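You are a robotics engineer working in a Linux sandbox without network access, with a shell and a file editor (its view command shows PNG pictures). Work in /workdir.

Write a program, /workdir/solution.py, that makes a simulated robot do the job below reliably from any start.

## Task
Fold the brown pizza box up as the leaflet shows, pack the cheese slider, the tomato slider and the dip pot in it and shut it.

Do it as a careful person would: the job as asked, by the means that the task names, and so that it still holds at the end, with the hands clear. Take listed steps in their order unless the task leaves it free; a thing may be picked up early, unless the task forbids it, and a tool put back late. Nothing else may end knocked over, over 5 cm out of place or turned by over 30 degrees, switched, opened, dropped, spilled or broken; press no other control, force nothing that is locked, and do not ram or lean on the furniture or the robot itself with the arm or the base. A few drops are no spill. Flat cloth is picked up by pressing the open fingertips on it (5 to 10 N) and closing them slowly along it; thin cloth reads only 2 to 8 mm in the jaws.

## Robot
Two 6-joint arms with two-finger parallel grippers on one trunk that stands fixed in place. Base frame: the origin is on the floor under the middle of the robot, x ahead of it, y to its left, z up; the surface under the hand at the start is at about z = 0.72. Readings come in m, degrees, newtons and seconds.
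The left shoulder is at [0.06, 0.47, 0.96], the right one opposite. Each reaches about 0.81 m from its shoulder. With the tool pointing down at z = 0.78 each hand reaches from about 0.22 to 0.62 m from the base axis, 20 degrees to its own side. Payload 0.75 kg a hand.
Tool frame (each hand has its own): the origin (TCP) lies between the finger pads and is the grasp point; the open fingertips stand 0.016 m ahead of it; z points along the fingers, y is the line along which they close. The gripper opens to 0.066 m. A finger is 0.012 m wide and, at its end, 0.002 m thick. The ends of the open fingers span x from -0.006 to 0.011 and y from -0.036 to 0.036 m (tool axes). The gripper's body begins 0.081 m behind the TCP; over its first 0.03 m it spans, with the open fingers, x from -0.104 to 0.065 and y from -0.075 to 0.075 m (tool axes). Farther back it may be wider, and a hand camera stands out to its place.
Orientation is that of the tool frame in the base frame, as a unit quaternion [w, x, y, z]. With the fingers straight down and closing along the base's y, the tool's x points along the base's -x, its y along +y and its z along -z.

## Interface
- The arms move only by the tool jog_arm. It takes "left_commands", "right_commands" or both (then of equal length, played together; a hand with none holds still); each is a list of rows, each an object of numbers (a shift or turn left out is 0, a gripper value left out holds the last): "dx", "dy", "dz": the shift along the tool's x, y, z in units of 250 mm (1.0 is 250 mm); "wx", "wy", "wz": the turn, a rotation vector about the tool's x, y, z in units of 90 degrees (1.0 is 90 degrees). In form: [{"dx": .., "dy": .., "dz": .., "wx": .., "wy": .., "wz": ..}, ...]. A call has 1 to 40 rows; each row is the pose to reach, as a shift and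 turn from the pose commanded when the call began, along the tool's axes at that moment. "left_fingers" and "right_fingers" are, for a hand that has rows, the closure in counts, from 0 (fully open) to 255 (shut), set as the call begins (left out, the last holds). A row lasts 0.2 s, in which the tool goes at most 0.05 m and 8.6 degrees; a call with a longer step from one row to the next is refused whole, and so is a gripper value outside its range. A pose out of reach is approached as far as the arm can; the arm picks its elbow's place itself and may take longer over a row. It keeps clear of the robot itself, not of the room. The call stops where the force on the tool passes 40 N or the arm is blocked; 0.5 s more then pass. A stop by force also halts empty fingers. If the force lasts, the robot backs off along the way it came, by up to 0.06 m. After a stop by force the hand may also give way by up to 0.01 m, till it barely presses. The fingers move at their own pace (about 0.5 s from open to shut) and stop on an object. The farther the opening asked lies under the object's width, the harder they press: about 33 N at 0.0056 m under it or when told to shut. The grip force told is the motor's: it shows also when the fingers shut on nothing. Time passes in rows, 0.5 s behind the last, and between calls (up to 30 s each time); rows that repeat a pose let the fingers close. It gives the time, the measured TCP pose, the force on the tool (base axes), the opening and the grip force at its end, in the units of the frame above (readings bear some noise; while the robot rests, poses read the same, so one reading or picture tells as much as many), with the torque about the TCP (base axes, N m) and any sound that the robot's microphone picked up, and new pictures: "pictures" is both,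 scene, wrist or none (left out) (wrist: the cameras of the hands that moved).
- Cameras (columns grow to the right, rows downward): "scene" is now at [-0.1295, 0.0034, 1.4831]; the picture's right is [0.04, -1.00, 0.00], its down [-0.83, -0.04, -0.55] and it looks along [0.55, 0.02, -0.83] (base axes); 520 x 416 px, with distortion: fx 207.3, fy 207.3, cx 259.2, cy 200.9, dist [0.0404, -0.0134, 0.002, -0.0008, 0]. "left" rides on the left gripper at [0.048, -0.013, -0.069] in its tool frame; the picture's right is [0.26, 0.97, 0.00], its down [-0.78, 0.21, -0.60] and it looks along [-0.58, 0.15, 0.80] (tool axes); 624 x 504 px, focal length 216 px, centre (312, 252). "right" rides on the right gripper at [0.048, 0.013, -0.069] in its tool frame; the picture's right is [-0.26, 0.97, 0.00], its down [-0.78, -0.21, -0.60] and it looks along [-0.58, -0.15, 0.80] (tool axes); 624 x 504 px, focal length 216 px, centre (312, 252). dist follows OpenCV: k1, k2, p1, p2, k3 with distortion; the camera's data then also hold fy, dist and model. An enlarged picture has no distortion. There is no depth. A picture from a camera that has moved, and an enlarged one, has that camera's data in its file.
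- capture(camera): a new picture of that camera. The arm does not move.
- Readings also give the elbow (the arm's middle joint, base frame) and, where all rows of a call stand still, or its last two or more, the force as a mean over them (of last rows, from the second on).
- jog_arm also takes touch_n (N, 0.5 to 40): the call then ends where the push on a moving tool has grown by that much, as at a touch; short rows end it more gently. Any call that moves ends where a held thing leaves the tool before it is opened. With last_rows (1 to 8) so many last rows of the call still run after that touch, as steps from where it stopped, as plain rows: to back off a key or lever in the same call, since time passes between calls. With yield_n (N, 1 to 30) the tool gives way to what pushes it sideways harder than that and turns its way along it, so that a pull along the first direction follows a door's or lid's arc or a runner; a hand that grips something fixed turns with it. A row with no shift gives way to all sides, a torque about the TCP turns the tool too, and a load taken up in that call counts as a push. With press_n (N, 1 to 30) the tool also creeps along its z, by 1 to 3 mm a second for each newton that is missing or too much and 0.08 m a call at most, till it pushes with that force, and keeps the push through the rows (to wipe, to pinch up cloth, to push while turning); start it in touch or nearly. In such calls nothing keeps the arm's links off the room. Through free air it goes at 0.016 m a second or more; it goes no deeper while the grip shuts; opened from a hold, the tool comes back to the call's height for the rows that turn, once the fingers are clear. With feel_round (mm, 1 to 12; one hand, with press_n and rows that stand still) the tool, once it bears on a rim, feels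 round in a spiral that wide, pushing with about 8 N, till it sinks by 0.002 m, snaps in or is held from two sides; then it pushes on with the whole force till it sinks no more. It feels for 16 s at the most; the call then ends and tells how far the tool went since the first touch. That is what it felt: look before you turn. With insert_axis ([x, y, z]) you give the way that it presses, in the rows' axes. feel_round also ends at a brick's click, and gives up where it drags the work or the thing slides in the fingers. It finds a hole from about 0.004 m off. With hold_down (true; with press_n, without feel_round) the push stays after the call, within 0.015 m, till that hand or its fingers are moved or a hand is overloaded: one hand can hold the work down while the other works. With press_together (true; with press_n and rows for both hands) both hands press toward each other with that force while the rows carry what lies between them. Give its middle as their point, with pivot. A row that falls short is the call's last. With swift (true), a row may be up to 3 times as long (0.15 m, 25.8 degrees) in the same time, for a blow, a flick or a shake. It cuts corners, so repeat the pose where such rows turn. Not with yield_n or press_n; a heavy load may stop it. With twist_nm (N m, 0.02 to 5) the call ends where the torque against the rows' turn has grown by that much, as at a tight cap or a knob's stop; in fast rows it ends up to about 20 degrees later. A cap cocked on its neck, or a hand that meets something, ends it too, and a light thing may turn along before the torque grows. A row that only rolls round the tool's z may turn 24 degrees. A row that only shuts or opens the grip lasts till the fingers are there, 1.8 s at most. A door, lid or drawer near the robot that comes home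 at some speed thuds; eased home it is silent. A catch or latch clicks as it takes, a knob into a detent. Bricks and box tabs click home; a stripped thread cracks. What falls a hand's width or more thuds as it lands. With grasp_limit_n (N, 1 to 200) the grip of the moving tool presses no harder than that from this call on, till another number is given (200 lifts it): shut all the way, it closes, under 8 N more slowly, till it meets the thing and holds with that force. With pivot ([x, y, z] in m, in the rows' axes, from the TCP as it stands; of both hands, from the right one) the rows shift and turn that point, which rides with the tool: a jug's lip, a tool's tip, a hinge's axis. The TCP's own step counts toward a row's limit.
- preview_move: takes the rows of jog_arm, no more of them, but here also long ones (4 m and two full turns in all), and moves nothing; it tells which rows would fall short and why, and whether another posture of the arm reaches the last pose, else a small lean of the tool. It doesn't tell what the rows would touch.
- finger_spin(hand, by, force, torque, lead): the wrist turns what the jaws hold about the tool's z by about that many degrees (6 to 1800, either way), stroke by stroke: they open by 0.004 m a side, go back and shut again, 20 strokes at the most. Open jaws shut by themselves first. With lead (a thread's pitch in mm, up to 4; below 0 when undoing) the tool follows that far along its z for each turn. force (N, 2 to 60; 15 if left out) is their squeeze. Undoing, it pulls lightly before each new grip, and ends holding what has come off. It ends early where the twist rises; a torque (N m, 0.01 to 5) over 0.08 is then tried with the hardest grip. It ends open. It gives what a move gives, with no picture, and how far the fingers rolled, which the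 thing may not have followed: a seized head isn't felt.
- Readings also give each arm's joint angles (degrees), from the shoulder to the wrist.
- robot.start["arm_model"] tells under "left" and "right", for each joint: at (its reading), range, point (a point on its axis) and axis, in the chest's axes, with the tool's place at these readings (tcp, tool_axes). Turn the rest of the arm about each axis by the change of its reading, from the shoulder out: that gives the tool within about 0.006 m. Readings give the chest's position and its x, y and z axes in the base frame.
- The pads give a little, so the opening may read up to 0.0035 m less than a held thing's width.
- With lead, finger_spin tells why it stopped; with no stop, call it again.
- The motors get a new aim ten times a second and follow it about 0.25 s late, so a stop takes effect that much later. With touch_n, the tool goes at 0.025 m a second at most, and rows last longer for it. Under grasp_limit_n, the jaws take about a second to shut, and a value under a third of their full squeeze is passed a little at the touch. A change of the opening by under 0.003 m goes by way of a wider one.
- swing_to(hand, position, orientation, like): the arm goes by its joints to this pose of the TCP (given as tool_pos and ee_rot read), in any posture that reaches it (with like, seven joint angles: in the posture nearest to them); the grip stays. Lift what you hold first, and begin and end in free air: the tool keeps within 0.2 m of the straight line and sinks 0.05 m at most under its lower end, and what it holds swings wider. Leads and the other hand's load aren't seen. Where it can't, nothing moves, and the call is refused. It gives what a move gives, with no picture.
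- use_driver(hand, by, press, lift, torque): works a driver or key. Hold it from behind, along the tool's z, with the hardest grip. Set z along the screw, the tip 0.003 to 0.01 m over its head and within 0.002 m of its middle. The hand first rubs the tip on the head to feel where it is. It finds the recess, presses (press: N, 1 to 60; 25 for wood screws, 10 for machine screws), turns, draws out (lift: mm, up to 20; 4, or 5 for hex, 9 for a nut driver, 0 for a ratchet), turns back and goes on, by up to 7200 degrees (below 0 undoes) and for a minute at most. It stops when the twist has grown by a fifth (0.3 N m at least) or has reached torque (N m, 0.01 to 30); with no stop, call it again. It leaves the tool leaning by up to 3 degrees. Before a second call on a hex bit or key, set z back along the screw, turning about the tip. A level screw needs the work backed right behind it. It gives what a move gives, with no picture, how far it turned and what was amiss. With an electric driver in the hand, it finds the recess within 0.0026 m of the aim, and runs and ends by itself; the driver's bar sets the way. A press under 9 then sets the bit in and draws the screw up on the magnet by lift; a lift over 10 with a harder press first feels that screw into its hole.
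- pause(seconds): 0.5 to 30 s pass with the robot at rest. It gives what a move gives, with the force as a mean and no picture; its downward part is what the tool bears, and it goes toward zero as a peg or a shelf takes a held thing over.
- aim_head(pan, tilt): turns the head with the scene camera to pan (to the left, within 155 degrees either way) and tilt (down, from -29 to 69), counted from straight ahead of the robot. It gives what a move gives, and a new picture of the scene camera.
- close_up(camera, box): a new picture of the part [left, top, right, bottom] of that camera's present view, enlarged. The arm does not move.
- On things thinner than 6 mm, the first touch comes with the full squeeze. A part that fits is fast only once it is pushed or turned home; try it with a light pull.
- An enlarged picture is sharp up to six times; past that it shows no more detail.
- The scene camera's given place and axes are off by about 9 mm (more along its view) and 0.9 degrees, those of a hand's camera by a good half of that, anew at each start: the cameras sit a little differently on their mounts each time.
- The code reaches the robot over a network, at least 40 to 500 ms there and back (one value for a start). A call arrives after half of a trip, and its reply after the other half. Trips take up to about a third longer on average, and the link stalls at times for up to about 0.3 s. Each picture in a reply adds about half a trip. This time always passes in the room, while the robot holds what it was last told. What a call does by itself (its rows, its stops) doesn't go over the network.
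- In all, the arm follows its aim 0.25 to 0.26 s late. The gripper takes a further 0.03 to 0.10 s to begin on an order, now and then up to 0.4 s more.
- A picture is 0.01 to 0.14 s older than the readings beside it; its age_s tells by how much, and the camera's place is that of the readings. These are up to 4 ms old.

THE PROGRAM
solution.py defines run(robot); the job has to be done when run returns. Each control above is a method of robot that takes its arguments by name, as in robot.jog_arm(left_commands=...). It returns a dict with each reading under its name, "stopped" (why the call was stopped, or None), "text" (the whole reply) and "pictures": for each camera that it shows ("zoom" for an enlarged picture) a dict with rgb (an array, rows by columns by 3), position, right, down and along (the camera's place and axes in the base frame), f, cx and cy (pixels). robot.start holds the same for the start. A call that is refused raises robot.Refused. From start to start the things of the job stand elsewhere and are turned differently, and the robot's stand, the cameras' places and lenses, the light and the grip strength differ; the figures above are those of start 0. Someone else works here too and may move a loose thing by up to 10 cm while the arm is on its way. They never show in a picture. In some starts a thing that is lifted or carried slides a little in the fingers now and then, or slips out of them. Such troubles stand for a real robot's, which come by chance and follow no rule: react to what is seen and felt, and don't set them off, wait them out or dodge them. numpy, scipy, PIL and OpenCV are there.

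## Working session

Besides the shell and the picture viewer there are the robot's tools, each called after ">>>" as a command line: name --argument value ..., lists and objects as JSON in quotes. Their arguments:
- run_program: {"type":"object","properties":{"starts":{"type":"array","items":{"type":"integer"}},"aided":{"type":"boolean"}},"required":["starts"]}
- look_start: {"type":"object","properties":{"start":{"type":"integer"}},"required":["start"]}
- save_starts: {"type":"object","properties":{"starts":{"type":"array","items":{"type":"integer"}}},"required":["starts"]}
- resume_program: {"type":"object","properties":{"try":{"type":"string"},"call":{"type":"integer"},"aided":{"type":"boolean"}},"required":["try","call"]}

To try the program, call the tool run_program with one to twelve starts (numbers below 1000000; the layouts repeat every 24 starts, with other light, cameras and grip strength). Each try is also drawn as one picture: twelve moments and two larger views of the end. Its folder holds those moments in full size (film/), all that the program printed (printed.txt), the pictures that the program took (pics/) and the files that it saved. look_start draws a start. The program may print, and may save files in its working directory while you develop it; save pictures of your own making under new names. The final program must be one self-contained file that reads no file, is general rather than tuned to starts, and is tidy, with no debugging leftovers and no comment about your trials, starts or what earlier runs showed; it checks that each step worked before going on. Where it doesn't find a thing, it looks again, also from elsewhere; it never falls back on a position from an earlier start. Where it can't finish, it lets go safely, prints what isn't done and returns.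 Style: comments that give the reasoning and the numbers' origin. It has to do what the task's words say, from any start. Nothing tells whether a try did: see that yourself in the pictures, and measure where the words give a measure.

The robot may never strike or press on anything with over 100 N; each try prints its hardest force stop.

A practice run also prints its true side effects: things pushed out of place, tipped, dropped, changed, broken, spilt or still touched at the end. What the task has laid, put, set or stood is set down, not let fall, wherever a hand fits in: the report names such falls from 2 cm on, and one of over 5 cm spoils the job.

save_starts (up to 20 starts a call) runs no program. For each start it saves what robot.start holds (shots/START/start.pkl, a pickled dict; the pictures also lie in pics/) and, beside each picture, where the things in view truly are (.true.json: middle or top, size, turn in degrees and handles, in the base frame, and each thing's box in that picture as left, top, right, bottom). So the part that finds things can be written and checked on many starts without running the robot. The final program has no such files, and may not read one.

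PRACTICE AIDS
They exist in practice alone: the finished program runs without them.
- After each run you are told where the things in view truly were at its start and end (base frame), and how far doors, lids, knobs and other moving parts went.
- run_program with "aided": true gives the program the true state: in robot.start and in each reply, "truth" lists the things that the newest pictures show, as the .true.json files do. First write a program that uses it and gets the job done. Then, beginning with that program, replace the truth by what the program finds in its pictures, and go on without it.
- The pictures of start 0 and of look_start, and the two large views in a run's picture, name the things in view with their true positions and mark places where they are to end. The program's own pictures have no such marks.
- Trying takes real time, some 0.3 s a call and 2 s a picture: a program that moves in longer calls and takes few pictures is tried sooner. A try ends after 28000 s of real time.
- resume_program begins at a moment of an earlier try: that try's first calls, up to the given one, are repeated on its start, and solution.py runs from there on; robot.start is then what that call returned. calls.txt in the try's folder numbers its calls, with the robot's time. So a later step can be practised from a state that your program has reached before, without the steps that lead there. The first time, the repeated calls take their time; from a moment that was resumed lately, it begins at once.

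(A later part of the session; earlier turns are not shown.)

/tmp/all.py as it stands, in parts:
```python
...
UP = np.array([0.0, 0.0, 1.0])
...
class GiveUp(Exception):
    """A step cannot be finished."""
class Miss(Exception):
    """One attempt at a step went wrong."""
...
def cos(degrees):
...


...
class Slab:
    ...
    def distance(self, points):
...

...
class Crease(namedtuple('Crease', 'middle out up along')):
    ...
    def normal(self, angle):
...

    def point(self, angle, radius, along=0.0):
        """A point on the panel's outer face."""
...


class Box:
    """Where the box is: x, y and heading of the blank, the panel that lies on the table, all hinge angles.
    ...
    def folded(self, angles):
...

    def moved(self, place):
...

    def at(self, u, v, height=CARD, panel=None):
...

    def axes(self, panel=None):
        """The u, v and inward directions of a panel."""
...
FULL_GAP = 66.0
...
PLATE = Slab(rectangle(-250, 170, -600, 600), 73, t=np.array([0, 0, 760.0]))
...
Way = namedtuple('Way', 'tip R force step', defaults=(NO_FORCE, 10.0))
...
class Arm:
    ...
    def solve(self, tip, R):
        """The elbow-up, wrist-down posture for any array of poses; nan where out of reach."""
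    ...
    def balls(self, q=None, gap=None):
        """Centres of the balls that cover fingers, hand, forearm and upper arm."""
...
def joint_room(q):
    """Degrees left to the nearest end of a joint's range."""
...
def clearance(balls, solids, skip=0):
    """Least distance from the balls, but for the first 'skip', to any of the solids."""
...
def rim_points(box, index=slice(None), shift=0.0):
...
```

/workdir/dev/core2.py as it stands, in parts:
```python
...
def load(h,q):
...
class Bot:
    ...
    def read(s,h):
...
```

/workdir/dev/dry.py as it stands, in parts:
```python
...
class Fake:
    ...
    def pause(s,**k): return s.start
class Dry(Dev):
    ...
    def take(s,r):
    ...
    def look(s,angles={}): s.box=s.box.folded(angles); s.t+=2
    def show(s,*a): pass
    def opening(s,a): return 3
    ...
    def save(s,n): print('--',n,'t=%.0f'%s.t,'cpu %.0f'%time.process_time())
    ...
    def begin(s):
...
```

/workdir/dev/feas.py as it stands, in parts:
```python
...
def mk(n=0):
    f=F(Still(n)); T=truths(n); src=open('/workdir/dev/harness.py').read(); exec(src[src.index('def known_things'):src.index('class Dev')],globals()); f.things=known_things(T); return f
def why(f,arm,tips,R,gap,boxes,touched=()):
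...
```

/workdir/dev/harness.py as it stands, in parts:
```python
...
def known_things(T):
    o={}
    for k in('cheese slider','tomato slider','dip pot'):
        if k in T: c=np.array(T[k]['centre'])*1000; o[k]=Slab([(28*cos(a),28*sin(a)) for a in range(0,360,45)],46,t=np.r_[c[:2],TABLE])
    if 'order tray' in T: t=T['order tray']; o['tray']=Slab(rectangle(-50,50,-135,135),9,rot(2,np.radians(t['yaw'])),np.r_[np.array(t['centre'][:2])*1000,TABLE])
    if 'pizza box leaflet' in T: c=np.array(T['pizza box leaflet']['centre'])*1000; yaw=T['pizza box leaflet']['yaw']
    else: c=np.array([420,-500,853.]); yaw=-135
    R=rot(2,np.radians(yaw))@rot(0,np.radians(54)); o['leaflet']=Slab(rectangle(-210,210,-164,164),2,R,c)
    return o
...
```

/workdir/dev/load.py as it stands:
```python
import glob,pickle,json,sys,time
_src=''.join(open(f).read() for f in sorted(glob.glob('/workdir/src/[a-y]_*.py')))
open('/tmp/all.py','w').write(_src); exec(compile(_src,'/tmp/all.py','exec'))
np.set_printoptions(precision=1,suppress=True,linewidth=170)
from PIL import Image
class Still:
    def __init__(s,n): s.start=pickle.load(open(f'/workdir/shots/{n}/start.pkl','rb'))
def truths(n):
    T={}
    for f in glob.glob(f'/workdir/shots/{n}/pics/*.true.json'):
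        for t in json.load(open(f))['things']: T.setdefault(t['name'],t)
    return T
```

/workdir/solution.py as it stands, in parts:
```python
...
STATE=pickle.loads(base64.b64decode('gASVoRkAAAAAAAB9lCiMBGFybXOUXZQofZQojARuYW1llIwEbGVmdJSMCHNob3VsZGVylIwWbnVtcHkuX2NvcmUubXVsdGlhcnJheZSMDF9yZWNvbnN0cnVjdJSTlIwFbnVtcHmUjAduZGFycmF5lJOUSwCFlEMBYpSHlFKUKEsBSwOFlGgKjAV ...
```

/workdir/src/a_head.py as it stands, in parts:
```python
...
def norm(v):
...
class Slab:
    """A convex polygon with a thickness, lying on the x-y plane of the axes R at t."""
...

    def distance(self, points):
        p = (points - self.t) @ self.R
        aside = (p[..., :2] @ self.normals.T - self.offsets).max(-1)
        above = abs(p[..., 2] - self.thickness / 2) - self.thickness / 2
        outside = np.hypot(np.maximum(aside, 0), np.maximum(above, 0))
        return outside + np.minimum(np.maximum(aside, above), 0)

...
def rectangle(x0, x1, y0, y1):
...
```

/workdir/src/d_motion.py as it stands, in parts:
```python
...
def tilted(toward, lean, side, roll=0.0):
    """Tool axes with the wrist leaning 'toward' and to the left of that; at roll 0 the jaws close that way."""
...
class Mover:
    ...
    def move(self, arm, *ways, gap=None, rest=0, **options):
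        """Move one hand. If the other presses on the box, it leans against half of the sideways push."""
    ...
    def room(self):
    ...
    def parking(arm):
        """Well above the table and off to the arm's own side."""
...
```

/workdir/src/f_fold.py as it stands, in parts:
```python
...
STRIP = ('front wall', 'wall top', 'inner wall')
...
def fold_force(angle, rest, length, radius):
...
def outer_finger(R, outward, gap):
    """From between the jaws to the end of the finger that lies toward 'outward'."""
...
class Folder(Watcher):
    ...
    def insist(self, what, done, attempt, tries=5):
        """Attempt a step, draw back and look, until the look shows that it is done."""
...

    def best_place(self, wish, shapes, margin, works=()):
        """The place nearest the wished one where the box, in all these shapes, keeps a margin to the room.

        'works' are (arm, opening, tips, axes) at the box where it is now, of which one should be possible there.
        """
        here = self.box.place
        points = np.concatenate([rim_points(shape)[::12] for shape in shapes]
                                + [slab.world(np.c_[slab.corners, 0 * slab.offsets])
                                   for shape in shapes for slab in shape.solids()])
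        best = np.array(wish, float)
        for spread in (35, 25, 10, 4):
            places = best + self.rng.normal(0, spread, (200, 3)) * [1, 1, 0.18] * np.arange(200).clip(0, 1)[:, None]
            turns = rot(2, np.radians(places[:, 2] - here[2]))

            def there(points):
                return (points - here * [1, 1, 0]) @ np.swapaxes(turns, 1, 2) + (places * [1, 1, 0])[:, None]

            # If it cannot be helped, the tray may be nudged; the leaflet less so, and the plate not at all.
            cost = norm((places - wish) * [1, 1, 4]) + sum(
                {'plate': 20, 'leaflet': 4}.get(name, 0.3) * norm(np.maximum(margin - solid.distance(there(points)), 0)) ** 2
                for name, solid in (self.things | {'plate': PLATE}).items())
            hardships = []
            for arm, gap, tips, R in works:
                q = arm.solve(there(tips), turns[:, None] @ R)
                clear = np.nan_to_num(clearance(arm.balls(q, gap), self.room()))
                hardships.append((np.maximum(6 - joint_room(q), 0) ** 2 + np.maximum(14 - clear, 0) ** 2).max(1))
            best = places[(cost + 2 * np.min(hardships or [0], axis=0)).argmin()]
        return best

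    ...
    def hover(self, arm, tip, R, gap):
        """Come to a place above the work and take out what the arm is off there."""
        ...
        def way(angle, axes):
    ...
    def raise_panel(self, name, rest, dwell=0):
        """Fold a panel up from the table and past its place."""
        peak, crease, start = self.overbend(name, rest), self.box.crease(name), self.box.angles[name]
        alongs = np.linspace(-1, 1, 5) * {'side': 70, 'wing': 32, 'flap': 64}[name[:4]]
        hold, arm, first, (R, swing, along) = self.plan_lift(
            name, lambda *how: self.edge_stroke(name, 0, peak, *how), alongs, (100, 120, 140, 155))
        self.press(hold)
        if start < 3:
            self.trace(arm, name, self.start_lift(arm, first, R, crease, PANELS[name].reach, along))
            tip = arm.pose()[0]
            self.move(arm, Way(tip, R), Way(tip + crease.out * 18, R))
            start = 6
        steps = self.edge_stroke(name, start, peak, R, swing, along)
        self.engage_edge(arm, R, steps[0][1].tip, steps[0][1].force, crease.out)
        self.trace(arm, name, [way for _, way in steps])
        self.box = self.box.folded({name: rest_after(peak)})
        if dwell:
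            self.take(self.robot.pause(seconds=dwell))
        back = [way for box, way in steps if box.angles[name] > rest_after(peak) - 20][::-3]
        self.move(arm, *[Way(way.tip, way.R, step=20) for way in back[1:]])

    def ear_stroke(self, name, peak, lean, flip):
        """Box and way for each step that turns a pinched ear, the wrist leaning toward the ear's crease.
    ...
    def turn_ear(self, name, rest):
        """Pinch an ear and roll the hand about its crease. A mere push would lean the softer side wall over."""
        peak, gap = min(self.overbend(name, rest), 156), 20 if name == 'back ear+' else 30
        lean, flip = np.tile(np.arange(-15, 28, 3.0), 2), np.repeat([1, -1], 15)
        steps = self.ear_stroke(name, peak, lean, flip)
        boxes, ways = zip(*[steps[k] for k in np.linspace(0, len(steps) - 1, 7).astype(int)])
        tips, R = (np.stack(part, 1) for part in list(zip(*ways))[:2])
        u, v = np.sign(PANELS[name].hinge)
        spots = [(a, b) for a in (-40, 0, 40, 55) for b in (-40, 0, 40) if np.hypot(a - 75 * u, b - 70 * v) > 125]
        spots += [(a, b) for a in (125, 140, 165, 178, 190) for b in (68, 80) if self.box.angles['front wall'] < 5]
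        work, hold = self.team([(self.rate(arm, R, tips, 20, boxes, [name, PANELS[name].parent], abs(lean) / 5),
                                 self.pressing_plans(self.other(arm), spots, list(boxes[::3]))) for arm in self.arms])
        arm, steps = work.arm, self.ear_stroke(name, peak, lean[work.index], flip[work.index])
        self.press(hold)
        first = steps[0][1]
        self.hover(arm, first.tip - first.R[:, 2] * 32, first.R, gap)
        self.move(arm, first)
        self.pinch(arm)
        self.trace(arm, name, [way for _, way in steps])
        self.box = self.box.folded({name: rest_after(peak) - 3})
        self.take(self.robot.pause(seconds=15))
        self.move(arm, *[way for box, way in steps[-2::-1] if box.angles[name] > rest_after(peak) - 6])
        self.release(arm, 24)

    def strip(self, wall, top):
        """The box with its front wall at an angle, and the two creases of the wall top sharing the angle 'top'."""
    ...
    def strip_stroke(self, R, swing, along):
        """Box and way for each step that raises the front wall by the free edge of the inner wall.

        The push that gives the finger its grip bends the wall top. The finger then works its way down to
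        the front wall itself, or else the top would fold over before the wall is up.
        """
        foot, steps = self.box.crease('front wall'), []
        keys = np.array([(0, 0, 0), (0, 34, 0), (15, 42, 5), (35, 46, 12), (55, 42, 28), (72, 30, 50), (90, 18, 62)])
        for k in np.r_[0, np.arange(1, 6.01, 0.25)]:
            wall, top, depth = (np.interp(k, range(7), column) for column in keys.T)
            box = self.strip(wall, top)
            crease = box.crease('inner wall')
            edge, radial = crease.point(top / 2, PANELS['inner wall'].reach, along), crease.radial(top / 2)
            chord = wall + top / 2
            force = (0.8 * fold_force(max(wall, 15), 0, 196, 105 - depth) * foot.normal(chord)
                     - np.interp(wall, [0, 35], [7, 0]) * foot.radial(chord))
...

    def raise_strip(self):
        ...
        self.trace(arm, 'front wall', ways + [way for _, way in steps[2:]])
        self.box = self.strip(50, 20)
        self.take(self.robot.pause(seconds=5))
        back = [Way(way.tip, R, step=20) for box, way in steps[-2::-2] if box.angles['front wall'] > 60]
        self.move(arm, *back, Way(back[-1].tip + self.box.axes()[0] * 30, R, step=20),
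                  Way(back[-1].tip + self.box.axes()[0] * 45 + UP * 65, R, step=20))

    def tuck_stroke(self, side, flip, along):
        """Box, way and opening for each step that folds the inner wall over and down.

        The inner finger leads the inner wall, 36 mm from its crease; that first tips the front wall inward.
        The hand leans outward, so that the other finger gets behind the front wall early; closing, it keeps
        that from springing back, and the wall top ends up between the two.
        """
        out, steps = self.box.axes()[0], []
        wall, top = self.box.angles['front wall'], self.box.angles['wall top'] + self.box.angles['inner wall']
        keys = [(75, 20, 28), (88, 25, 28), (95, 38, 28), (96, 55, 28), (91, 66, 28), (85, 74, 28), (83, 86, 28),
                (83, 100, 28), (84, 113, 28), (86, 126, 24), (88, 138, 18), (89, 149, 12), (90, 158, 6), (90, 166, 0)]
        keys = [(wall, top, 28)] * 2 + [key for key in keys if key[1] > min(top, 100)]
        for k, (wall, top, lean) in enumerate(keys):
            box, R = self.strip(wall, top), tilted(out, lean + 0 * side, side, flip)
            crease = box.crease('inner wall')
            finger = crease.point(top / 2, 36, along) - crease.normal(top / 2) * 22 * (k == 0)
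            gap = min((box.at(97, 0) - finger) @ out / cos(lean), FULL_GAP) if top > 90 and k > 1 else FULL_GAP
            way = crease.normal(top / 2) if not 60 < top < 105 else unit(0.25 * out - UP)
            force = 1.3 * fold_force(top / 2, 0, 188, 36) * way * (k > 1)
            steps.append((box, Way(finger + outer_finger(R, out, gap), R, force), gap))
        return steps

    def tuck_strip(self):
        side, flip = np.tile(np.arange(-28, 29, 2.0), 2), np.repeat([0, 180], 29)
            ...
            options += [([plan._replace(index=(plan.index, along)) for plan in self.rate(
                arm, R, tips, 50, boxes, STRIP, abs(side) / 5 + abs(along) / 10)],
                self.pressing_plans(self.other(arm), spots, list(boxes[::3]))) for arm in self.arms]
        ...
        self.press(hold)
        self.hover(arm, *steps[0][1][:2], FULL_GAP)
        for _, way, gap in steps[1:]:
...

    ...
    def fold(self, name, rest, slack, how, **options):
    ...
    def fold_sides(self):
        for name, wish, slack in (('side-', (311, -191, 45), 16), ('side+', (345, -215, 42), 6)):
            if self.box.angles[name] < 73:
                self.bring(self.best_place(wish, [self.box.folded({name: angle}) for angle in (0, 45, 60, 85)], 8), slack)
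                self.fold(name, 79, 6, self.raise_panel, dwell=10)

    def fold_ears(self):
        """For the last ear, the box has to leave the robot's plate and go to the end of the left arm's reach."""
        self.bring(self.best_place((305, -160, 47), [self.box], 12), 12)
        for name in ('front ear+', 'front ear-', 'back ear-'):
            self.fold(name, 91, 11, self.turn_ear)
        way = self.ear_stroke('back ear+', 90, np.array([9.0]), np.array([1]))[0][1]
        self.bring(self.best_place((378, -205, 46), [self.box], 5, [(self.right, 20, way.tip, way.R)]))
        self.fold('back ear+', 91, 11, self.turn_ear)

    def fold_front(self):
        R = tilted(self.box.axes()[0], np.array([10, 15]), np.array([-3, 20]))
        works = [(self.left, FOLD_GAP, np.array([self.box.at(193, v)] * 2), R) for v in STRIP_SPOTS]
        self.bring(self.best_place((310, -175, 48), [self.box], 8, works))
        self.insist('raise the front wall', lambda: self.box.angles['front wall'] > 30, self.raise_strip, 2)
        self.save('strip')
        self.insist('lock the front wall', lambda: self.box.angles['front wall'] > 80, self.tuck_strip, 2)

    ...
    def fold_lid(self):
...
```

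```bash
cd /workdir; python3 - <<'E'
s=open('src/f_fold.py').read()
a=s.index("    def tuck_stroke("); b=s.index("    def tuck_strip(")
s=s[:a]+'''    def tuck_stroke(self, side, flip, along):
        """Box, way and opening for each step that folds the inner wall over and down.

        The inner finger leads the inner wall, far enough out on it not to tip the front wall past upright,
        where it would wedge the side walls apart. The hand leans outward, so that the other finger gets behind
        the front wall; closing, it keeps that from springing back, and the wall top ends up between the two.
        """
        out, steps = self.box.axes()[0], []
        rest, bent = self.box.angles['front wall'], self.box.angles['wall top'] + self.box.angles['inner wall']
        keys = [(65, 20, 28), (78, 30, 28), (83, 45, 28), (83, 60, 28), (81, 75, 28), (80, 90, 28), (82, 103, 28),
                (84, 115, 27), (86, 127, 24), (88, 138, 18), (89, 149, 12), (90, 158, 6), (90, 166, 0)]
        keys = [(rest, bent, 28)] * 2 + [key for key in keys if key[1] > min(bent, 100)]
        for k, (wall, top, lean) in enumerate(keys):
            lever = np.interp(rest, [45, 57], [33, 44]) if top < 80 else 33
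            box, R = self.strip(wall, top), tilted(out, lean + 0 * side, side, flip)
            crease, foot = box.crease('inner wall'), box.crease('front wall')
            finger = crease.point(top / 2, lever, along) - crease.normal(top / 2) * 18 * (k == 0)
            gap = (finger - foot.point(wall, 0)) @ foot.normal(wall) / cos(lean + wall - 90) + 2 if top > 80 else 35
            force = 0.8 * fold_force(top / 2, 0, 188, lever) * crease.normal(top / 2) * (k > 1)
            steps.append((box, Way(finger + outer_finger(R, out, gap), R, force), gap))
        return steps

'''+s[b:]
s=s.replace("""(55, 42, 28), (72, 30, 50), (90, 18, 62)])
        for k in np.r_[0, np.arange(1, 6.01, 0.25)]:
            wall, top, depth = (np.interp(k, range(7), column) for column in keys.T)""","""(55, 42, 28), (68, 30, 46)])
        for k in np.r_[0, np.arange(1, 5.01, 0.25)]:
            wall, top, depth = (np.interp(k, range(6), column) for column in keys.T)""")
s=s.replace("""        self.box = self.strip(50, 20)
        self.take(self.robot.pause(seconds=5))
        back = [Way(way.tip, R, step=20) for box, way in steps[-2::-2] if box.angles['front wall'] > 60]
        self.move(arm, *back, Way(back[-1].tip + self.box.axes()[0] * 30, R, step=20),
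                  Way(back[-1].tip + self.box.axes()[0] * 45 + UP * 65, R, step=20))
""","""        self.box = self.strip(40, 15)
        self.move(arm, *[Way(self.box.at(u, along, height), R, step=20) for u, height in ((130, 82), (172, 82), (178, 115))])
""")
s=s.replace("self.box.angles['front wall'] > 30, self.raise_strip","self.box.angles['front wall'] > 25, self.raise_strip")
s=s.replace("self.hover(arm, *steps[0][1][:2], FULL_GAP)","self.hover(arm, *steps[0][1][:2], steps[0][2])")
s=s.replace("arm, R, tips, 50, boxes, STRIP","arm, R, tips, 40, boxes, STRIP")
s=s.replace("if self.box.angles[name] < 73:","if self.box.angles[name] < 82:").replace("self.fold(name, 79, 6, self.raise_panel, dwell=10)","self.fold(name, 85, 3, self.raise_panel, dwell=10)")
s=s.replace("91, 11, self.turn_ear","91, 10, self.turn_ear")
s=s.replace("lambda: self.box.angles['front wall'] > 80, self.tuck_strip, 2)","lambda: self.box.angles['inner wall'] > 75, self.tuck_strip, 1)")
open('src/f_fold.py','w').write(s)
E
cat > dev/t1.py <<'E'
def test(d):
    if not STATE: d.begin()
    d.fold_sides(); d.save('sides')
    d.fold_ears(); d.save('ears'); d.fine=5
    d.fold_front(); d.save('front'); d.fine=2
    d.insist('raise the back wall', lambda: d.box.angles['back wall'] > 35, d.rock_up, 1)
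    d.save('up'); d.fine=0
    d.fold_lid()
    d.insist('set down', lambda: d.box.ground=='base', d.rock_down, 1)
    d.save('down')
E
python3 dev/mk.py dev/t1.py; sed -i 's/    def show(s,\*a): pass/    def show(s,*a): pass\n    def trace(s,arm,name,ways,**k): s.move(arm,*ways,**k)/' dev/dry.py; python3 dev/dry.py 1 3| grep -v '^team [6-9]'; python3 - <<'E'
import pickle
L=pickle.load(open('/workdir/dev/layouts.pkl','rb'))
print(type(L))
exec(open('/workdir/dev/load.py').read())
for n in range(24):
    T=truths(n); b=T['brown pizza box']; ab=lambda c:(round((c[0]+c[1])*707),round((c[0]-c[1])*707))
    print(n,'box',ab(b['centre']),round(b['yaw']-90),'leaf',ab(T['pizza box leaflet']['centre']) if 'pizza box leaflet' in T else None,[ab(T[k]['centre']) for k in('cheese slider','tomato slider','dip pot') if k in T])
E
```

```text
== layout 1
-- cal t=55 cpu 1
hold 26 right
-- sides t=170 cpu 7
hold 30 right
team 13 apart 17: r 20 at [132 101] z [-37 -21] | l -23 at [178 68] z [-39 -66]
   CLOSE room 4 arms 85 ['left'] press turn_ear
   CLOSE room 4 arms 13 ['left', 'right'] insist fold
hold 31 right
-- ears t=344 cpu 9
hold 29 right
-- strip t=398 cpu 10
-- front t=436 cpu 11
hold 28 right
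-- up t=467 cpu 12
-- wing- t=508 cpu 15
team 41 apart 60: r 18 at [-356 -32] z [21 39] | l -7 at [-165 -12] z [-6 -67]
-- flap t=551 cpu 17
hold 28 right
-- wing+ t=611 cpu 20
down [525. -40.  43.] [477.5 -72.2  43.8] [ 382.6 -136.6   45.3] [36, 36, 32, 22, 11, 15, 17, 12]
hold 26 right
-- down t=639 cpu 20
== layout 3
-- cal t=58 cpu 21
hold 32 right
-- sides t=173 cpu 26
hold 30 right
hold 31 right
-- ears t=335 cpu 29
hold 31 right
-- strip t=385 cpu 30
-- front t=424 cpu 31
hold 28 right
-- up t=456 cpu 31
-- wing- t=497 cpu 34
team 46 apart 34: r 19 at [-355 -32] z [21 26] | l -2 at [-220 -12] z [-24 -69]
-- flap t=538 cpu 36
hold 29 right
-- wing+ t=599 cpu 39
down [525. -40.  43.] [477.5 -71.1  43.8] [ 382.6 -133.3   45.3] [64, 47, 36, 30, 16, 18, 17, 12]
hold 26 right
-- down t=620 cpu 40
<class 'dict'>
0 box (43, 390) 52 leaf (-67, 691) [(390, 405), (403, 318), (377, 493)]
1 box (49, 358) 59 leaf (-73, 648) [(450, 312), (363, 325), (537, 300)]
2 box (192, 371) 45 leaf None [(534, 307), (544, 220), (526, 395)]
3 box (130, 342) 20 leaf None [(547, 298), (501, 224), (593, 374)]
4 box (74, 392) 12 leaf (-4, 702) [(484, 358), (396, 368), (571, 349)]
5 box (197, 348) 43 leaf None [(534, 294), (543, 206), (527, 381)]
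6 box (62, 382) 41 leaf None [(472, 309), (384, 322), (559, 296)]
7 box (69, 407) 51 leaf (-57, 665) [(378, 309), (400, 223), (357, 394)]
8 box (142, 375) 23 leaf (34, 697) [(521, 381), (433, 387), (609, 375)]
9 box (64, 382) 43 leaf (-54, 694) [(446, 291), (521, 245), (371, 337)]
10 box (122, 462) 29 leaf None [(478, 253), (566, 250), (390, 256)]
11 box (79, 334) 70 leaf None [(439, 341), (508, 287), (370, 397)]
12 box (126, 413) 33 leaf (-23, 704) [(486, 294), (407, 332), (566, 258)]
13 box (160, 412) 37 leaf None [(554, 305), (638, 281), (469, 329)]
14 box (116, 348) 50 leaf (47, 686) [(538, 351), (623, 329), (452, 373)]
15 box (155, 373) 40 leaf None [(561, 276), (641, 239), (481, 315)]
16 box (162, 440) 39 leaf None [(568, 316), (651, 289), (484, 343)]
17 box (34, 368) 14 leaf (-50, 719) [(395, 296), (433, 375), (356, 218)]
18 box (122, 375) 20 leaf (37, 663) [(549, 317), (626, 358), (470, 276)]
19 box (89, 409) 11 leaf None [(449, 245), (534, 225), (363, 266)]
20 box (57, 406) 24 leaf (-63, 698) [(447, 393), (535, 392), (359, 393)]
21 box (66, 390) 13 leaf None [(451, 279), (377, 326), (526, 232)]
22 box (48, 356) 42 leaf (-60, 685) [(422, 285), (491, 340), (354, 230)]
23 box (89, 413) 45 leaf (-60, 665) [(436, 326), (385, 397), (488, 255)]
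```

```bash
cd /workdir; cat > /tmp/a.py <<'E'
exec(open('/workdir/dev/feas.py').read())
f=mk(1)
f.box=Box((365,-215,42),angles={'side+':87,'side-':87})
p=f.best_place((305, -160, 47), [f.box], 12); print(p); f.box=f.box.moved(p)
for a in f.arms: a.q=a.solve(f.parking(a),tilted(np.array([0,1.,0]),0.,0.,0.))
for lean in(-10,0,10,20):
  for flip in (1,-1):
    st=f.ear_stroke('front ear+',156,np.array(lean*1.),np.array(flip)); st=st[::7]+st[-1:]
    print(lean,flip,why(f,f.left,[w.tip for b,w in st],[w.R for b,w in st],20,[b for b,w in st],['front ear+','side+']))
E
python3 /tmp/a.py
```

```text
[ 357.3 -220.6   44.1]
-10 1 q[72, -9, 81, 81] front wall#2:63 | unreach | unreach | unreach | unreach
-10 -1 q[71, -9, 80, -98] front wall#3:62 | unreach | unreach | unreach | unreach
0 1 unreach | unreach | unreach | unreach | unreach
0 -1 unreach | unreach | unreach | unreach | unreach
10 1 unreach | unreach | unreach | unreach | unreach
10 -1 unreach | unreach | unreach | unreach | unreach
20 1 unreach | unreach | q[66, 12, 57, 148] front ear+#30:57 | q[65, -6, 54, -162] front ear+#30:57 | q[70, -16, 67, -123] side+#30:56
20 -1 unreach | unreach | q[68, 11, 59, -31] front ear+#27:49 | q[67, -5, 57, 18] front ear+#27:49 | q[72, -16, 70, 55] side+#26:47
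```

```bash
cd /workdir; python3 - <<'E'
s=open('src/f_fold.py').read()
s=s.replace("def best_place(self, wish, shapes, margin, works=()):","def best_place(self, wish, shapes, margin, *tasks):")
s=s.replace("'works' are (arm, opening, tips, axes) at the box where it is now, of which one should be possible there.","Each task lists ways (arm, opening, tips, axes) to work at the box as it stands; one should be possible there.")
s=s.replace('''            hardships = []
            for arm, gap, tips, R in works:
                q = arm.solve(there(tips), turns[:, None] @ R)
                clear = np.nan_to_num(clearance(arm.balls(q, gap), self.room()))
                hardships.append((np.maximum(6 - joint_room(q), 0) ** 2 + np.maximum(14 - clear, 0) ** 2).max(1))
            best = places[(cost + 2 * np.min(hardships or [0], axis=0)).argmin()]
''','''            for task in tasks:
                hardships = []
                for arm, gap, tips, R in task:
                    q = arm.solve(there(tips), turns[:, None] @ R)
                    clear = np.nan_to_num(clearance(arm.balls(q, gap), self.room()))
                    hardships.append((np.maximum(6 - joint_room(q), 0) ** 2 + np.maximum(14 - clear, 0) ** 2).max(1))
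                cost += 2 * np.min(hardships, axis=0)
            best = places[cost.argmin()]
''')
a=s.index("    def fold_ears("); b=s.index("    def fold_front(")
s=s[:a]+'''    def fold_ears(self):
        """Once the ear next to the robot's plate is in, the box can come nearer to the left arm."""
        way = self.ear_stroke('back ear+', 90, np.array([9.0]), np.array([1]))[0][1]
        R = tilted(self.box.axes()[1], np.array([30.0]), 0.0, 90.0)
        self.bring(self.best_place((378, -205, 46), [self.box], 5, [(self.right, 20, way.tip, way.R)],
                                   [(self.left, 0, self.box.at(u, 80)[None], R) for u in (180, 195)]))
        self.fold('back ear+', 91, 10, self.turn_ear)
        self.bring(self.best_place((305, -160, 47), [self.box], 12))
        for name in ('front ear+', 'front ear-', 'back ear-'):
            self.fold(name, 91, 10, self.turn_ear)

'''+s[b:]
s=s.replace("for a in (125, 140, 165, 178, 190) for b in (68, 80) if self.box.angles['front wall'] < 5]","for a in (165, 178, 193) for b in (30, 55, 68, 82)]")
s=s.replace("""        self.press(hold)
        first = steps[0][1]""","""        self.press(hold, 16)
        first = steps[0][1]""")
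open('src/f_fold.py','w').write(s)
E
cat > /tmp/a.py <<'E'
exec(open('/workdir/dev/feas.py').read())
class G(F):
    def press(s,*a): raise Miss('ok')
    def bring(s,p,*a): s.box=s.box.moved(p)
    def fold(s,name,*a):
        try: s.turn_ear(name,91)
        except Miss as e: sc,w,h=s.noted; print('  ',name,s.box.place,round(max(sc,-99)),w and (w.arm.name,round(w.score),round(h.score)),round(s.things['tray'].distance(rim_points(s.box)).min()),end='')
        s.box=s.box.folded({name:87})
        if name=='front ear+': raise GiveUp()
F=G
for n in (0,1,7,9,11,17,19,20,22,23,3):
  f=mk(n); print(n,end='')
  f.box=Box((365,-215,42),angles={'side+':87,'side-':87})
  for a in f.arms: a.q=a.solve(f.parking(a),tilted(np.array([0,1.,0]),0.,0.,0.))
  try: f.fold_ears()
  except GiveUp: print()
E
python3 /tmp/a.py
```

```text
0   back ear+ [ 383.8 -219.9   41.9] 72 ('right', 19, 23) 4   front ear+ [ 316.  -160.8   46.4] 88 ('left', 28, 30) 19
1   back ear+ [ 382.7 -231.9   39. ] 60 ('right', 19, 11) 1   front ear+ [ 316.3 -176.1   49.8] 87 ('left', 27, 30) 10
7Traceback (most recent call last):
  File "/tmp/a.py", line 6, in fold
    try: s.turn_ear(name,91)
         ~~~~~~~~~~^^^^^^^^^
  File "/tmp/all.py", line 1237, in turn_ear
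    self.press(hold, 16)
    ~~~~~~~~~~^^^^^^^^^^
  File "/tmp/a.py", line 3, in press
    def press(s,*a): raise Miss('ok')
                     ^^^^^^^^^^^^^^^^
Miss: ok

During handling of the above exception, another exception occurred:

Traceback (most recent call last):
  File "/tmp/a.py", line 15, in <module>
    try: f.fold_ears()
         ~~~~~~~~~~~^^
  File "/tmp/all.py", line 1352, in fold_ears
    self.fold('back ear+', 91, 10, self.turn_ear)
    ~~~~~~~~~^^^^^^^^^^^^^^^^^^^^^^^^^^^^^^^^^^^^
  File "/tmp/a.py", line 7, in fold
    except Miss as e: sc,w,h=s.noted; print('  ',name,s.box.place,round(max(sc,-99)),w and (w.arm.name,round(w.score),round(h.score)),round(s.things['tray'].distance(rim_points(s.box)).min()),end='')
                                                                                                                                            ~~~~~~~~^^^^^^^^
KeyError: 'tray'
```

```bash
cd /workdir; sed -i "s/round(s.things\['tray'\].distance(rim_points(s.box)).min())/{k[:4]:round(t.distance(rim_points(s.box)).min()) for k,t in s.things.items() if t.distance(rim_points(s.box)).min()<6}/; s/for n in (0,1,7/for n in (7/" /tmp/a.py; python3 /tmp/a.py
```

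```text
7   back ear+ [ 383.4 -211.5   43.4] 68 ('right', 19, 19) {'dip ': 3}   front ear+ [ 316.  -160.8   46.4] 88 ('left', 28, 30) {}
9   back ear+ [ 383.8 -227.6   41.3] 63 ('right', 19, 15) {}   front ear+ [ 315.8 -172.8   45.2] 87 ('left', 27, 30) {'tray': 1}
11   back ear+ [ 384.1 -210.6   42.4] 72 ('right', 19, 23) {'tray': -3}   front ear+ [ 315.9 -184.2   42. ] 85 ('left', 25, 30) {'tray': 6}
17   back ear+ [ 384.9 -210.7   42.4] 68 ('right', 19, 18) {}   front ear+ [ 316.3 -172.3   47.1] 87 ('left', 27, 30) {}
19   back ear+ [ 383.8 -228.9   39.4] 64 ('right', 19, 15) {'leaf': 5}   front ear+ [ 316.1 -174.8   48.4] 87 ('left', 27, 30) {}
20   back ear+ [ 383.5 -192.7   44.8] 64 ('right', 18, 15) {'dip ': -3, 'tray': -3}   front ear+ [ 316.  -181.9   45.1] 86 ('left', 26, 30) {}
22   back ear+ [ 387.2 -219.1   41.2] 71 ('right', 20, 21) {}   front ear+ [ 316.9 -184.6   43.8] 85 ('left', 25, 30) {}
23   back ear+ [ 383.6 -208.2   43.4] 73 ('right', 19, 25) {'tray': -3}   front ear+ [ 316.  -168.4   49. ] 88 ('left', 28, 30) {'tray': 2}
3   back ear+ [ 383.9 -200.5   43.8] 74 ('right', 19, 25) {}   front ear+ [ 315.8 -159.5   46.5] 88 ('left', 28, 30) {}
```

```bash
cd /workdir; python3 - <<'E'
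s=open('src/a_head.py').read()
s=s.replace('''    def distance(self, points):
        p =''','''    def distance(self, points, sideways=False):
        """Negative inside: how far it is to the nearest face, or to the nearest side."""
        p =''')
s=s.replace("        return outside + np.minimum(np.maximum(aside, above), 0)","        return np.where(outside > 0, outside, aside if sideways else np.maximum(aside, above))")
open('src/a_head.py','w').write(s)
s=open('src/f_fold.py').read()
s=s.replace('''            cost = norm((places - wish) * [1, 1, 4]) + sum(
                {'plate': 20, 'leaflet': 4}.get(name, 0.3) * norm(np.maximum(margin - solid.distance(there(points)), 0)) ** 2
                for name, solid in (self.things | {'plate': PLATE}).items())
''','''            cost = norm((places - wish) * [1, 1, 4])
            for name, solid in (self.things | {'plate': PLATE}).items():
                overlap = np.maximum(margin - solid.distance(there(points), sideways=True).min(1), 0)
                cost += {'plate': 20, 'leaflet': 4}.get(name, 0.5) * overlap ** 2
''')
s=s.replace("rim_points(shape)[::12] for shape in shapes","rim_points(shape)[::6] for shape in shapes")
open('src/f_fold.py','w').write(s)
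s=open('dev/harness.py').read()
s=s.replace("o['leaflet']=Slab(rectangle(-210,210,-164,164),2,R,c)","o['leaflet']=Slab(rectangle(-210,210,-200,164),60,R,c-R[:,2]*60)")
open('dev/harness.py','w').write(s)
E
sed -i 's/t.distance(rim_points(s.box))/t.distance(rim_points(s.box),True)/g; s/for n in (7/for n in (1,7/' /tmp/a.py; python3 /tmp/a.py; python3 - <<'E'
exec(open('/workdir/dev/feas.py').read())
f=mk(1); print(f.things['leaflet'].R, f.things['leaflet'].t)
E
```

```text
1   back ear+ [ 380.5 -232.2   39.1] 61 ('right', 18, 13) {'tray': 3, 'leaf': 3}   front ear+ [ 316.4 -179.1   48.3] 86 ('left', 26, 30) {}
7   back ear+ [ 384.1 -212.8   42.7] 67 ('right', 19, 18) {'dip ': 2}   front ear+ [ 316.  -160.8   46.4] 88 ('left', 28, 30) {}
9   back ear+ [ 383.8 -227.6   41.3] 63 ('right', 19, 15) {}   front ear+ [ 316.5 -181.9   45.7] 86 ('left', 26, 30) {'tray': 5}
11   back ear+ [ 380.6 -234.2   39. ] 66 ('right', 18, 18) {'tray': -6, 'leaf': 5}   front ear+ [ 316.4 -186.    42.2] 85 ('left', 25, 30) {}
17   back ear+ [ 384.9 -210.7   42.4] 68 ('right', 19, 18) {}   front ear+ [ 315.9 -174.2   47.5] 87 ('left', 27, 30) {}
19   back ear+ [ 383.8 -228.9   39.4] 64 ('right', 19, 15) {'leaf': 5}   front ear+ [ 316.1 -174.8   48.4] 87 ('left', 27, 30) {}
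20   back ear+ [ 383.3 -240.2   41.9] 65 ('right', 19, 17) {'tray': 1}   front ear+ [ 315.8 -178.8   44.9] 86 ('left', 26, 30) {}
22   back ear+ [ 387.2 -219.1   41.2] 71 ('right', 20, 21) {}   front ear+ [ 316.9 -184.6   43.8] 85 ('left', 25, 30) {}
23   back ear+ [ 385.7 -230.6   40.3] 72 ('right', 20, 22) {'tray': -1}   front ear+ [ 316.7 -168.4   43.3] 87 ('left', 27, 30) {}
3   back ear+ [ 383.9 -200.5   43.8] 74 ('right', 19, 25) {}   front ear+ [ 315.8 -159.5   46.5] 88 ('left', 28, 30) {}
[[-0.7  0.4 -0.6]
 [-0.8 -0.4  0.5]
 [ 0.   0.8  0.6]] [ 443.6 -541.8  817.7]
```

```bash
cd /workdir; python3 dev/mk.py dev/t1.py; python3 dev/dry.py 11 | grep -v '^team [6-9]'
```

```text
== layout 11
-- cal t=54 cpu 1
hold 29 right
-- sides t=171 cpu 7
hold 30 right
hold 29 right
-- ears t=336 cpu 9
hold 30 right
-- strip t=388 cpu 11
-- front t=426 cpu 12
hold 26 right
-- up t=458 cpu 12
-- wing- t=499 cpu 15
team 57 apart 51: r 18 at [-355 -32] z [20 33] | l 9 at [-180 -12] z [-10 -65]
-- flap t=540 cpu 18
hold 28 right
-- wing+ t=600 cpu 21
down [525. -40.  43.] [477.6 -71.5  43.7] [ 382.9 -134.5   45.1] [37, 47, 36, 29, 11, 18, 12, 12]
hold 26 right
-- down t=621 cpu 22
```

>>> run_program --starts '[1,20,11]' --aided true

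```text
start 1: the program ran to its end; ended at 726 s after 270 calls; force stops 0; side effects: none; picture: runs/037_start1/film.png
truly, at the start (base frame, m): brown pizza box middle [0.288, -0.219, 0.721], turned 149.0 degrees; cheese slider middle [0.539, 0.097, 0.745], turned 143.0 degrees; brown pizza box inside top [0.287, -0.221, 0.723], turned 149.0 degrees; tomato slider middle [0.487, 0.027, 0.745], turned -177.0 degrees; dip pot middle [0.592, 0.168, 0.738], turned 143.0 degrees; brown pizza box front wall middle [0.35, -0.118, 0.721], turned to -0.0 degrees (shut 90.0, open 0.0); brown pizza box left front ear middle [0.455, -0.184, 0.721], turned to -0.0 degrees (shut 90.0, open 0.0); brown pizza box left side middle [0.394, -0.284, 0.721], turned to 0.0 degrees (shut 90.0, open 0.0); brown pizza box wall top middle [0.366, -0.091, 0.721], turned to -0.0 degrees (shut 90.0, open 0.0); brown pizza box inner wall middle [0.382, -0.065, 0.721], turned to -0.0 degrees (shut 90.0, open 0.0); brown pizza box right front ear middle [0.243, -0.055, 0.721], turned to -0.0 degrees (shut 90.0, open 0.0); order tray middle [0.539, 0.097, 0.724], turned 143.0 degrees; brown pizza box back wall middle [0.226, -0.321, 0.721], turned to -0.0 degrees (shut 90.0, open 0.0); brown pizza box right side middle [0.182, -0.155, 0.721], turned to 0.0 degrees (shut 90.0, open 0.0); brown pizza box left back ear middle [0.333, -0.384, 0.721], turned to 0.0 degrees (shut 90.0, open 0.0); pizza box leaflet middle [0.407, -0.51, 0.853], turned -131.0 degrees
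truly, at the end (base frame, m): brown pizza box middle [0.318, -0.186, 0.721], turned 138.0 degrees; cheese slider middle [0.539, 0.097, 0.745], turned 143.0 degrees; brown pizza box inside top [0.317, -0.187, 0.723], turned 138.0 degrees; tomato slider middle [0.487, 0.027, 0.745], turned -177.0 degrees; dip pot middle [0.592, 0.168, 0.738], turned 143.0 degrees; brown pizza box right back ear middle [0.203, -0.203, 0.755], turned to 85.8 degrees (shut 90.0, open 0.0); brown pizza box right side middle [0.242, -0.117, 0.749], turned to 77.5 degrees (shut 90.0, open 0.0); brown pizza box inner wall middle [0.428, -0.066, 0.775], turned to 3.5 degrees (shut 90.0, open 0.0); brown pizza box wall top middle [0.413, -0.082, 0.754], turned to 7.2 degrees (shut 90.0, open 0.0); brown pizza box right front ear middle [0.325, -0.068, 0.755], turned to 84.0 degrees (shut 90.0, open 0.0); brown pizza box back wall middle [0.238, -0.274, 0.722], turned to 0.1 degrees (shut 90.0, open 0.0); brown pizza box left back ear middle [0.31, -0.298, 0.751], turned to 88.0 degrees (shut 90.0, open 0.0); brown pizza box front wall middle [0.395, -0.101, 0.737], turned to 33.1 degrees (shut 90.0, open 0.0); brown pizza box left side middle [0.391, -0.252, 0.749], turned to 85.2 degrees (shut 90.0, open 0.0); brown pizza box left front ear middle [0.43, -0.166, 0.751], turned to 86.7 degrees (shut 90.0, open 0.0); order tray middle [0.539, 0.097, 0.724], turned 143.0 degrees
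truly, parts that move: brown pizza box front wall turns from 90 (shut) to 0 (open) degrees: -0 at the start, -0.2 to 69.8 on the way, 33.1 at the end; brown pizza box left front ear turns from 90 (shut) to 0 (open) degrees: -0 at the start, -26.5 to 154.1 on the way, 86.7 at the end; brown pizza box left side turns from 90 (shut) to 0 (open) degrees: 0 at the start, -0.1 to 145.9 on the way, 85.2 at the end; brown pizza box wall top turns from 90 (shut) to 0 (open) degrees: -0 at the start, -0.4 to 18.7 on the way, 7.2 at the end; brown pizza box inner wall turns from 90 (shut) to 0 (open) degrees: -0 at the start, -0 to 12.4 on the way, 3.5 at the end; brown pizza box right front ear turns from 90 (shut) to 0 (open) degrees: -0 at the start, -29.8 to 153.7 on the way, 84 at the end; brown pizza box back wall turns from 90 (shut) to 0 (open) degrees: -0 at the start, -0.5 to 0.5 on the way, 0.1 at the end; brown pizza box right side turns from 90 (shut) to 0 (open) degrees: 0 at the start, 0 to 147.4 on the way, 77.5 at the end
Failed to lock the front wall (there is no room for both hands), looking again.

start 20: the program ran to its end; ended at 520 s after 247 calls; force stops 0; side effects: slider box inner is still touched; slider box right side is still touched; picture: runs/037_start20/film.png
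truly, at the start (base frame, m): brown pizza box middle [0.327, -0.247, 0.721], turned 114.0 degrees; cheese slider middle [0.594, 0.038, 0.745], turned -45.0 degrees; brown pizza box inside top [0.325, -0.247, 0.723], turned 114.0 degrees; tomato slider middle [0.656, 0.101, 0.745], turned -5.0 degrees; dip pot middle [0.532, -0.024, 0.738], turned -45.0 degrees; brown pizza box front wall middle [0.436, -0.199, 0.721], turned to -0.0 degrees (shut 90.0, open 0.0); brown pizza box wall top middle [0.464, -0.186, 0.721], turned to -0.0 degrees (shut 90.0, open 0.0); brown pizza box right front ear middle [0.384, -0.086, 0.721], turned to -0.0 degrees (shut 90.0, open 0.0); brown pizza box right side middle [0.276, -0.133, 0.721], turned to 0.0 degrees (shut 90.0, open 0.0); brown pizza box inner wall middle [0.492, -0.174, 0.721], turned to -0.0 degrees (shut 90.0, open 0.0); brown pizza box left front ear middle [0.484, -0.313, 0.721], turned to -0.0 degrees (shut 90.0, open 0.0); brown pizza box left side middle [0.377, -0.36, 0.721], turned to 0.0 degrees (shut 90.0, open 0.0); brown pizza box back wall middle [0.217, -0.295, 0.721], turned to -0.0 degrees (shut 90.0, open 0.0); brown pizza box left back ear middle [0.269, -0.408, 0.721], turned to 0.0 degrees (shut 90.0, open 0.0); order tray middle [0.594, 0.038, 0.724], turned -45.0 degrees; pizza box leaflet middle [0.449, -0.538, 0.853], turned -141.0 degrees
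truly, at the end (base frame, m): brown pizza box middle [0.311, -0.192, 0.724], turned 138.0 degrees; cheese slider middle [0.595, 0.039, 0.745], turned -45.0 degrees; brown pizza box inside top [0.31, -0.193, 0.726], turned 138.0 degrees; tomato slider middle [0.657, 0.101, 0.745], turned -5.0 degrees; dip pot middle [0.533, -0.023, 0.738], turned -45.0 degrees; brown pizza box inner wall middle [0.392, -0.103, 0.81], turned to 1.3 degrees (shut 90.0, open 0.0); brown pizza box wall top middle [0.389, -0.106, 0.78], turned to 14.9 degrees (shut 90.0, open 0.0); brown pizza box front wall middle [0.381, -0.115, 0.752], turned to 63.4 degrees (shut 90.0, open 0.0); brown pizza box right front ear middle [0.318, -0.08, 0.757], turned to 89.1 degrees (shut 90.0, open 0.0); brown pizza box left side middle [0.384, -0.259, 0.752], turned to 86.0 degrees (shut 90.0, open 0.0); brown pizza box left back ear middle [0.302, -0.305, 0.751], turned to 87.4 degrees (shut 90.0, open 0.0); brown pizza box left front ear middle [0.422, -0.173, 0.756], turned to 89.2 degrees (shut 90.0, open 0.0); brown pizza box back wall middle [0.231, -0.281, 0.722], turned to 1.1 degrees (shut 90.0, open 0.0); brown pizza box right back ear middle [0.198, -0.212, 0.753], turned to 86.5 degrees (shut 90.0, open 0.0); brown pizza box right side middle [0.237, -0.126, 0.752], turned to 83.1 degrees (shut 90.0, open 0.0); brown pizza box lid middle [0.155, -0.365, 0.721], turned to 0.4 degrees (shut 90.0, open 0.0)
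truly, parts that move: brown pizza box front wall turns from 90 (shut) to 0 (open) degrees: -0 at the start, -1.1 to 86.9 on the way, 63.4 at the end; brown pizza box wall top turns from 90 (shut) to 0 (open) degrees: -0 at the start, -0.4 to 34.5 on the way, 14.9 at the end; brown pizza box right front ear turns from 90 (shut) to 0 (open) degrees: -0 at the start, -24.2 to 155.3 on the way, 89.1 at the end; brown pizza box right side turns from 90 (shut) to 0 (open) degrees: 0 at the start, -0.1 to 145 on the way, 83.1 at the end; brown pizza box inner wall turns from 90 (shut) to 0 (open) degrees: -0 at the start, -5.9 to 14.2 on the way, 1.3 at the end; brown pizza box left front ear turns from 90 (shut) to 0 (open) degrees: -0 at the start, -27.9 to 154.8 on the way, 89.2 at the end; brown pizza box left side turns from 90 (shut) to 0 (open) degrees: 0 at the start, -0.1 to 146.9 on the way, 86 at the end; brown pizza box back wall turns from 90 (shut) to 0 (open) degrees: -0 at the start, -0.2 to 1.1 on the way, 1.1 at the end

start 11: the program ran to its end; ended at 595 s after 275 calls; force stops 0; side effects: none; picture: runs/037_start11/film.png
truly, at the start (base frame, m): brown pizza box middle [0.292, -0.18, 0.721], turned 160.0 degrees; cheese slider middle [0.552, 0.069, 0.745], turned -6.0 degrees; brown pizza box inside top [0.291, -0.182, 0.723], turned 160.0 degrees; tomato slider middle [0.562, 0.156, 0.745], turned 34.0 degrees; dip pot middle [0.543, -0.019, 0.738], turned -6.0 degrees; brown pizza box left side middle [0.409, -0.223, 0.721], turned to 0.0 degrees (shut 90.0, open 0.0); brown pizza box left front ear middle [0.449, -0.113, 0.721], turned to -0.0 degrees (shut 90.0, open 0.0); brown pizza box inner wall middle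 [0.354, -0.011, 0.721], turned to -0.0 degrees (shut 90.0, open 0.0); brown pizza box front wall middle [0.333, -0.069, 0.721], turned to -0.0 degrees (shut 90.0, open 0.0); brown pizza box left back ear middle [0.368, -0.334, 0.721], turned to 0.0 degrees (shut 90.0, open 0.0); brown pizza box back wall middle [0.251, -0.292, 0.721], turned to -0.0 degrees (shut 90.0, open 0.0); brown pizza box wall top middle [0.344, -0.04, 0.721], turned to -0.0 degrees (shut 90.0, open 0.0); brown pizza box right front ear middle [0.216, -0.027, 0.721], turned to -0.0 degrees (shut 90.0, open 0.0); order tray middle [0.552, 0.069, 0.724], turned -6.0 degrees; brown pizza box left lid wing middle [0.317, -0.442, 0.721], turned to 0.0 degrees (shut 90.0, open 0.0); brown pizza box lid middle [0.212, -0.399, 0.721], turned to 0.0 degrees (shut 90.0, open 0.0)
truly, at the end (base frame, m): brown pizza box middle [0.317, -0.185, 0.721], turned 140.0 degrees; cheese slider middle [0.562, 0.089, 0.745], turned -6.0 degrees; brown pizza box inside top [0.315, -0.187, 0.723], turned 140.0 degrees; tomato slider middle [0.572, 0.177, 0.745], turned 34.0 degrees; dip pot middle [0.552, 0.002, 0.738], turned -7.0 degrees; brown pizza box right back ear middle [0.204, -0.207, 0.753], turned to 86.5 degrees (shut 90.0, open 0.0); brown pizza box right side middle [0.24, -0.12, 0.749], turned to 81.2 degrees (shut 90.0, open 0.0); brown pizza box inner wall middle [0.426, -0.057, 0.757], turned to 1.2 degrees (shut 90.0, open 0.0); brown pizza box right front ear middle [0.32, -0.07, 0.753], turned to 86.0 degrees (shut 90.0, open 0.0); brown pizza box back wall middle [0.239, -0.276, 0.722], turned to 0.1 degrees (shut 90.0, open 0.0); brown pizza box wall top middle [0.412, -0.072, 0.734],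 turned to 36.1 degrees (shut 90.0, open 0.0); brown pizza box left back ear middle [0.311, -0.298, 0.751], turned to 86.6 degrees (shut 90.0, open 0.0); brown pizza box front wall middle [0.393, -0.095, 0.727], turned to 10.5 degrees (shut 90.0, open 0.0); brown pizza box left side middle [0.391, -0.249, 0.749], turned to 86.4 degrees (shut 90.0, open 0.0); brown pizza box left front ear middle [0.427, -0.161, 0.751], turned to 86.8 degrees (shut 90.0, open 0.0); brown pizza box lid middle [0.166, -0.363, 0.722], turned to -0.1 degrees (shut 90.0, open 0.0)
truly, parts that move: brown pizza box left side turns from 90 (shut) to 0 (open) degrees: 0 at the start, 0 to 146.9 on the way, 86.4 at the end; brown pizza box left front ear turns from 90 (shut) to 0 (open) degrees: -0 at the start, -27.9 to 156.8 on the way, 86.8 at the end; brown pizza box inner wall turns from 90 (shut) to 0 (open) degrees: -0 at the start, -2.8 to 14.6 on the way, 1.2 at the end; brown pizza box front wall turns from 90 (shut) to 0 (open) degrees: -0 at the start, -3.4 to 33.4 on the way, 10.5 at the end; brown pizza box left back ear turns from 90 (shut) to 0 (open) degrees: 0 at the start, -27.9 to 156.2 on the way, 86.6 at the end; brown pizza box back wall turns from 90 (shut) to 0 (open) degrees: -0 at the start, -0.2 to 0.5 on the way, 0.1 at the end; brown pizza box wall top turns from 90 (shut) to 0 (open) degrees: -0 at the start, -0.2 to 85.7 on the way, 36.1 at the end; brown pizza box right front ear turns from 90 (shut) to 0 (open) degrees: -0 at the start, -36.8 to 154.2 on the way, 86 at the end
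```

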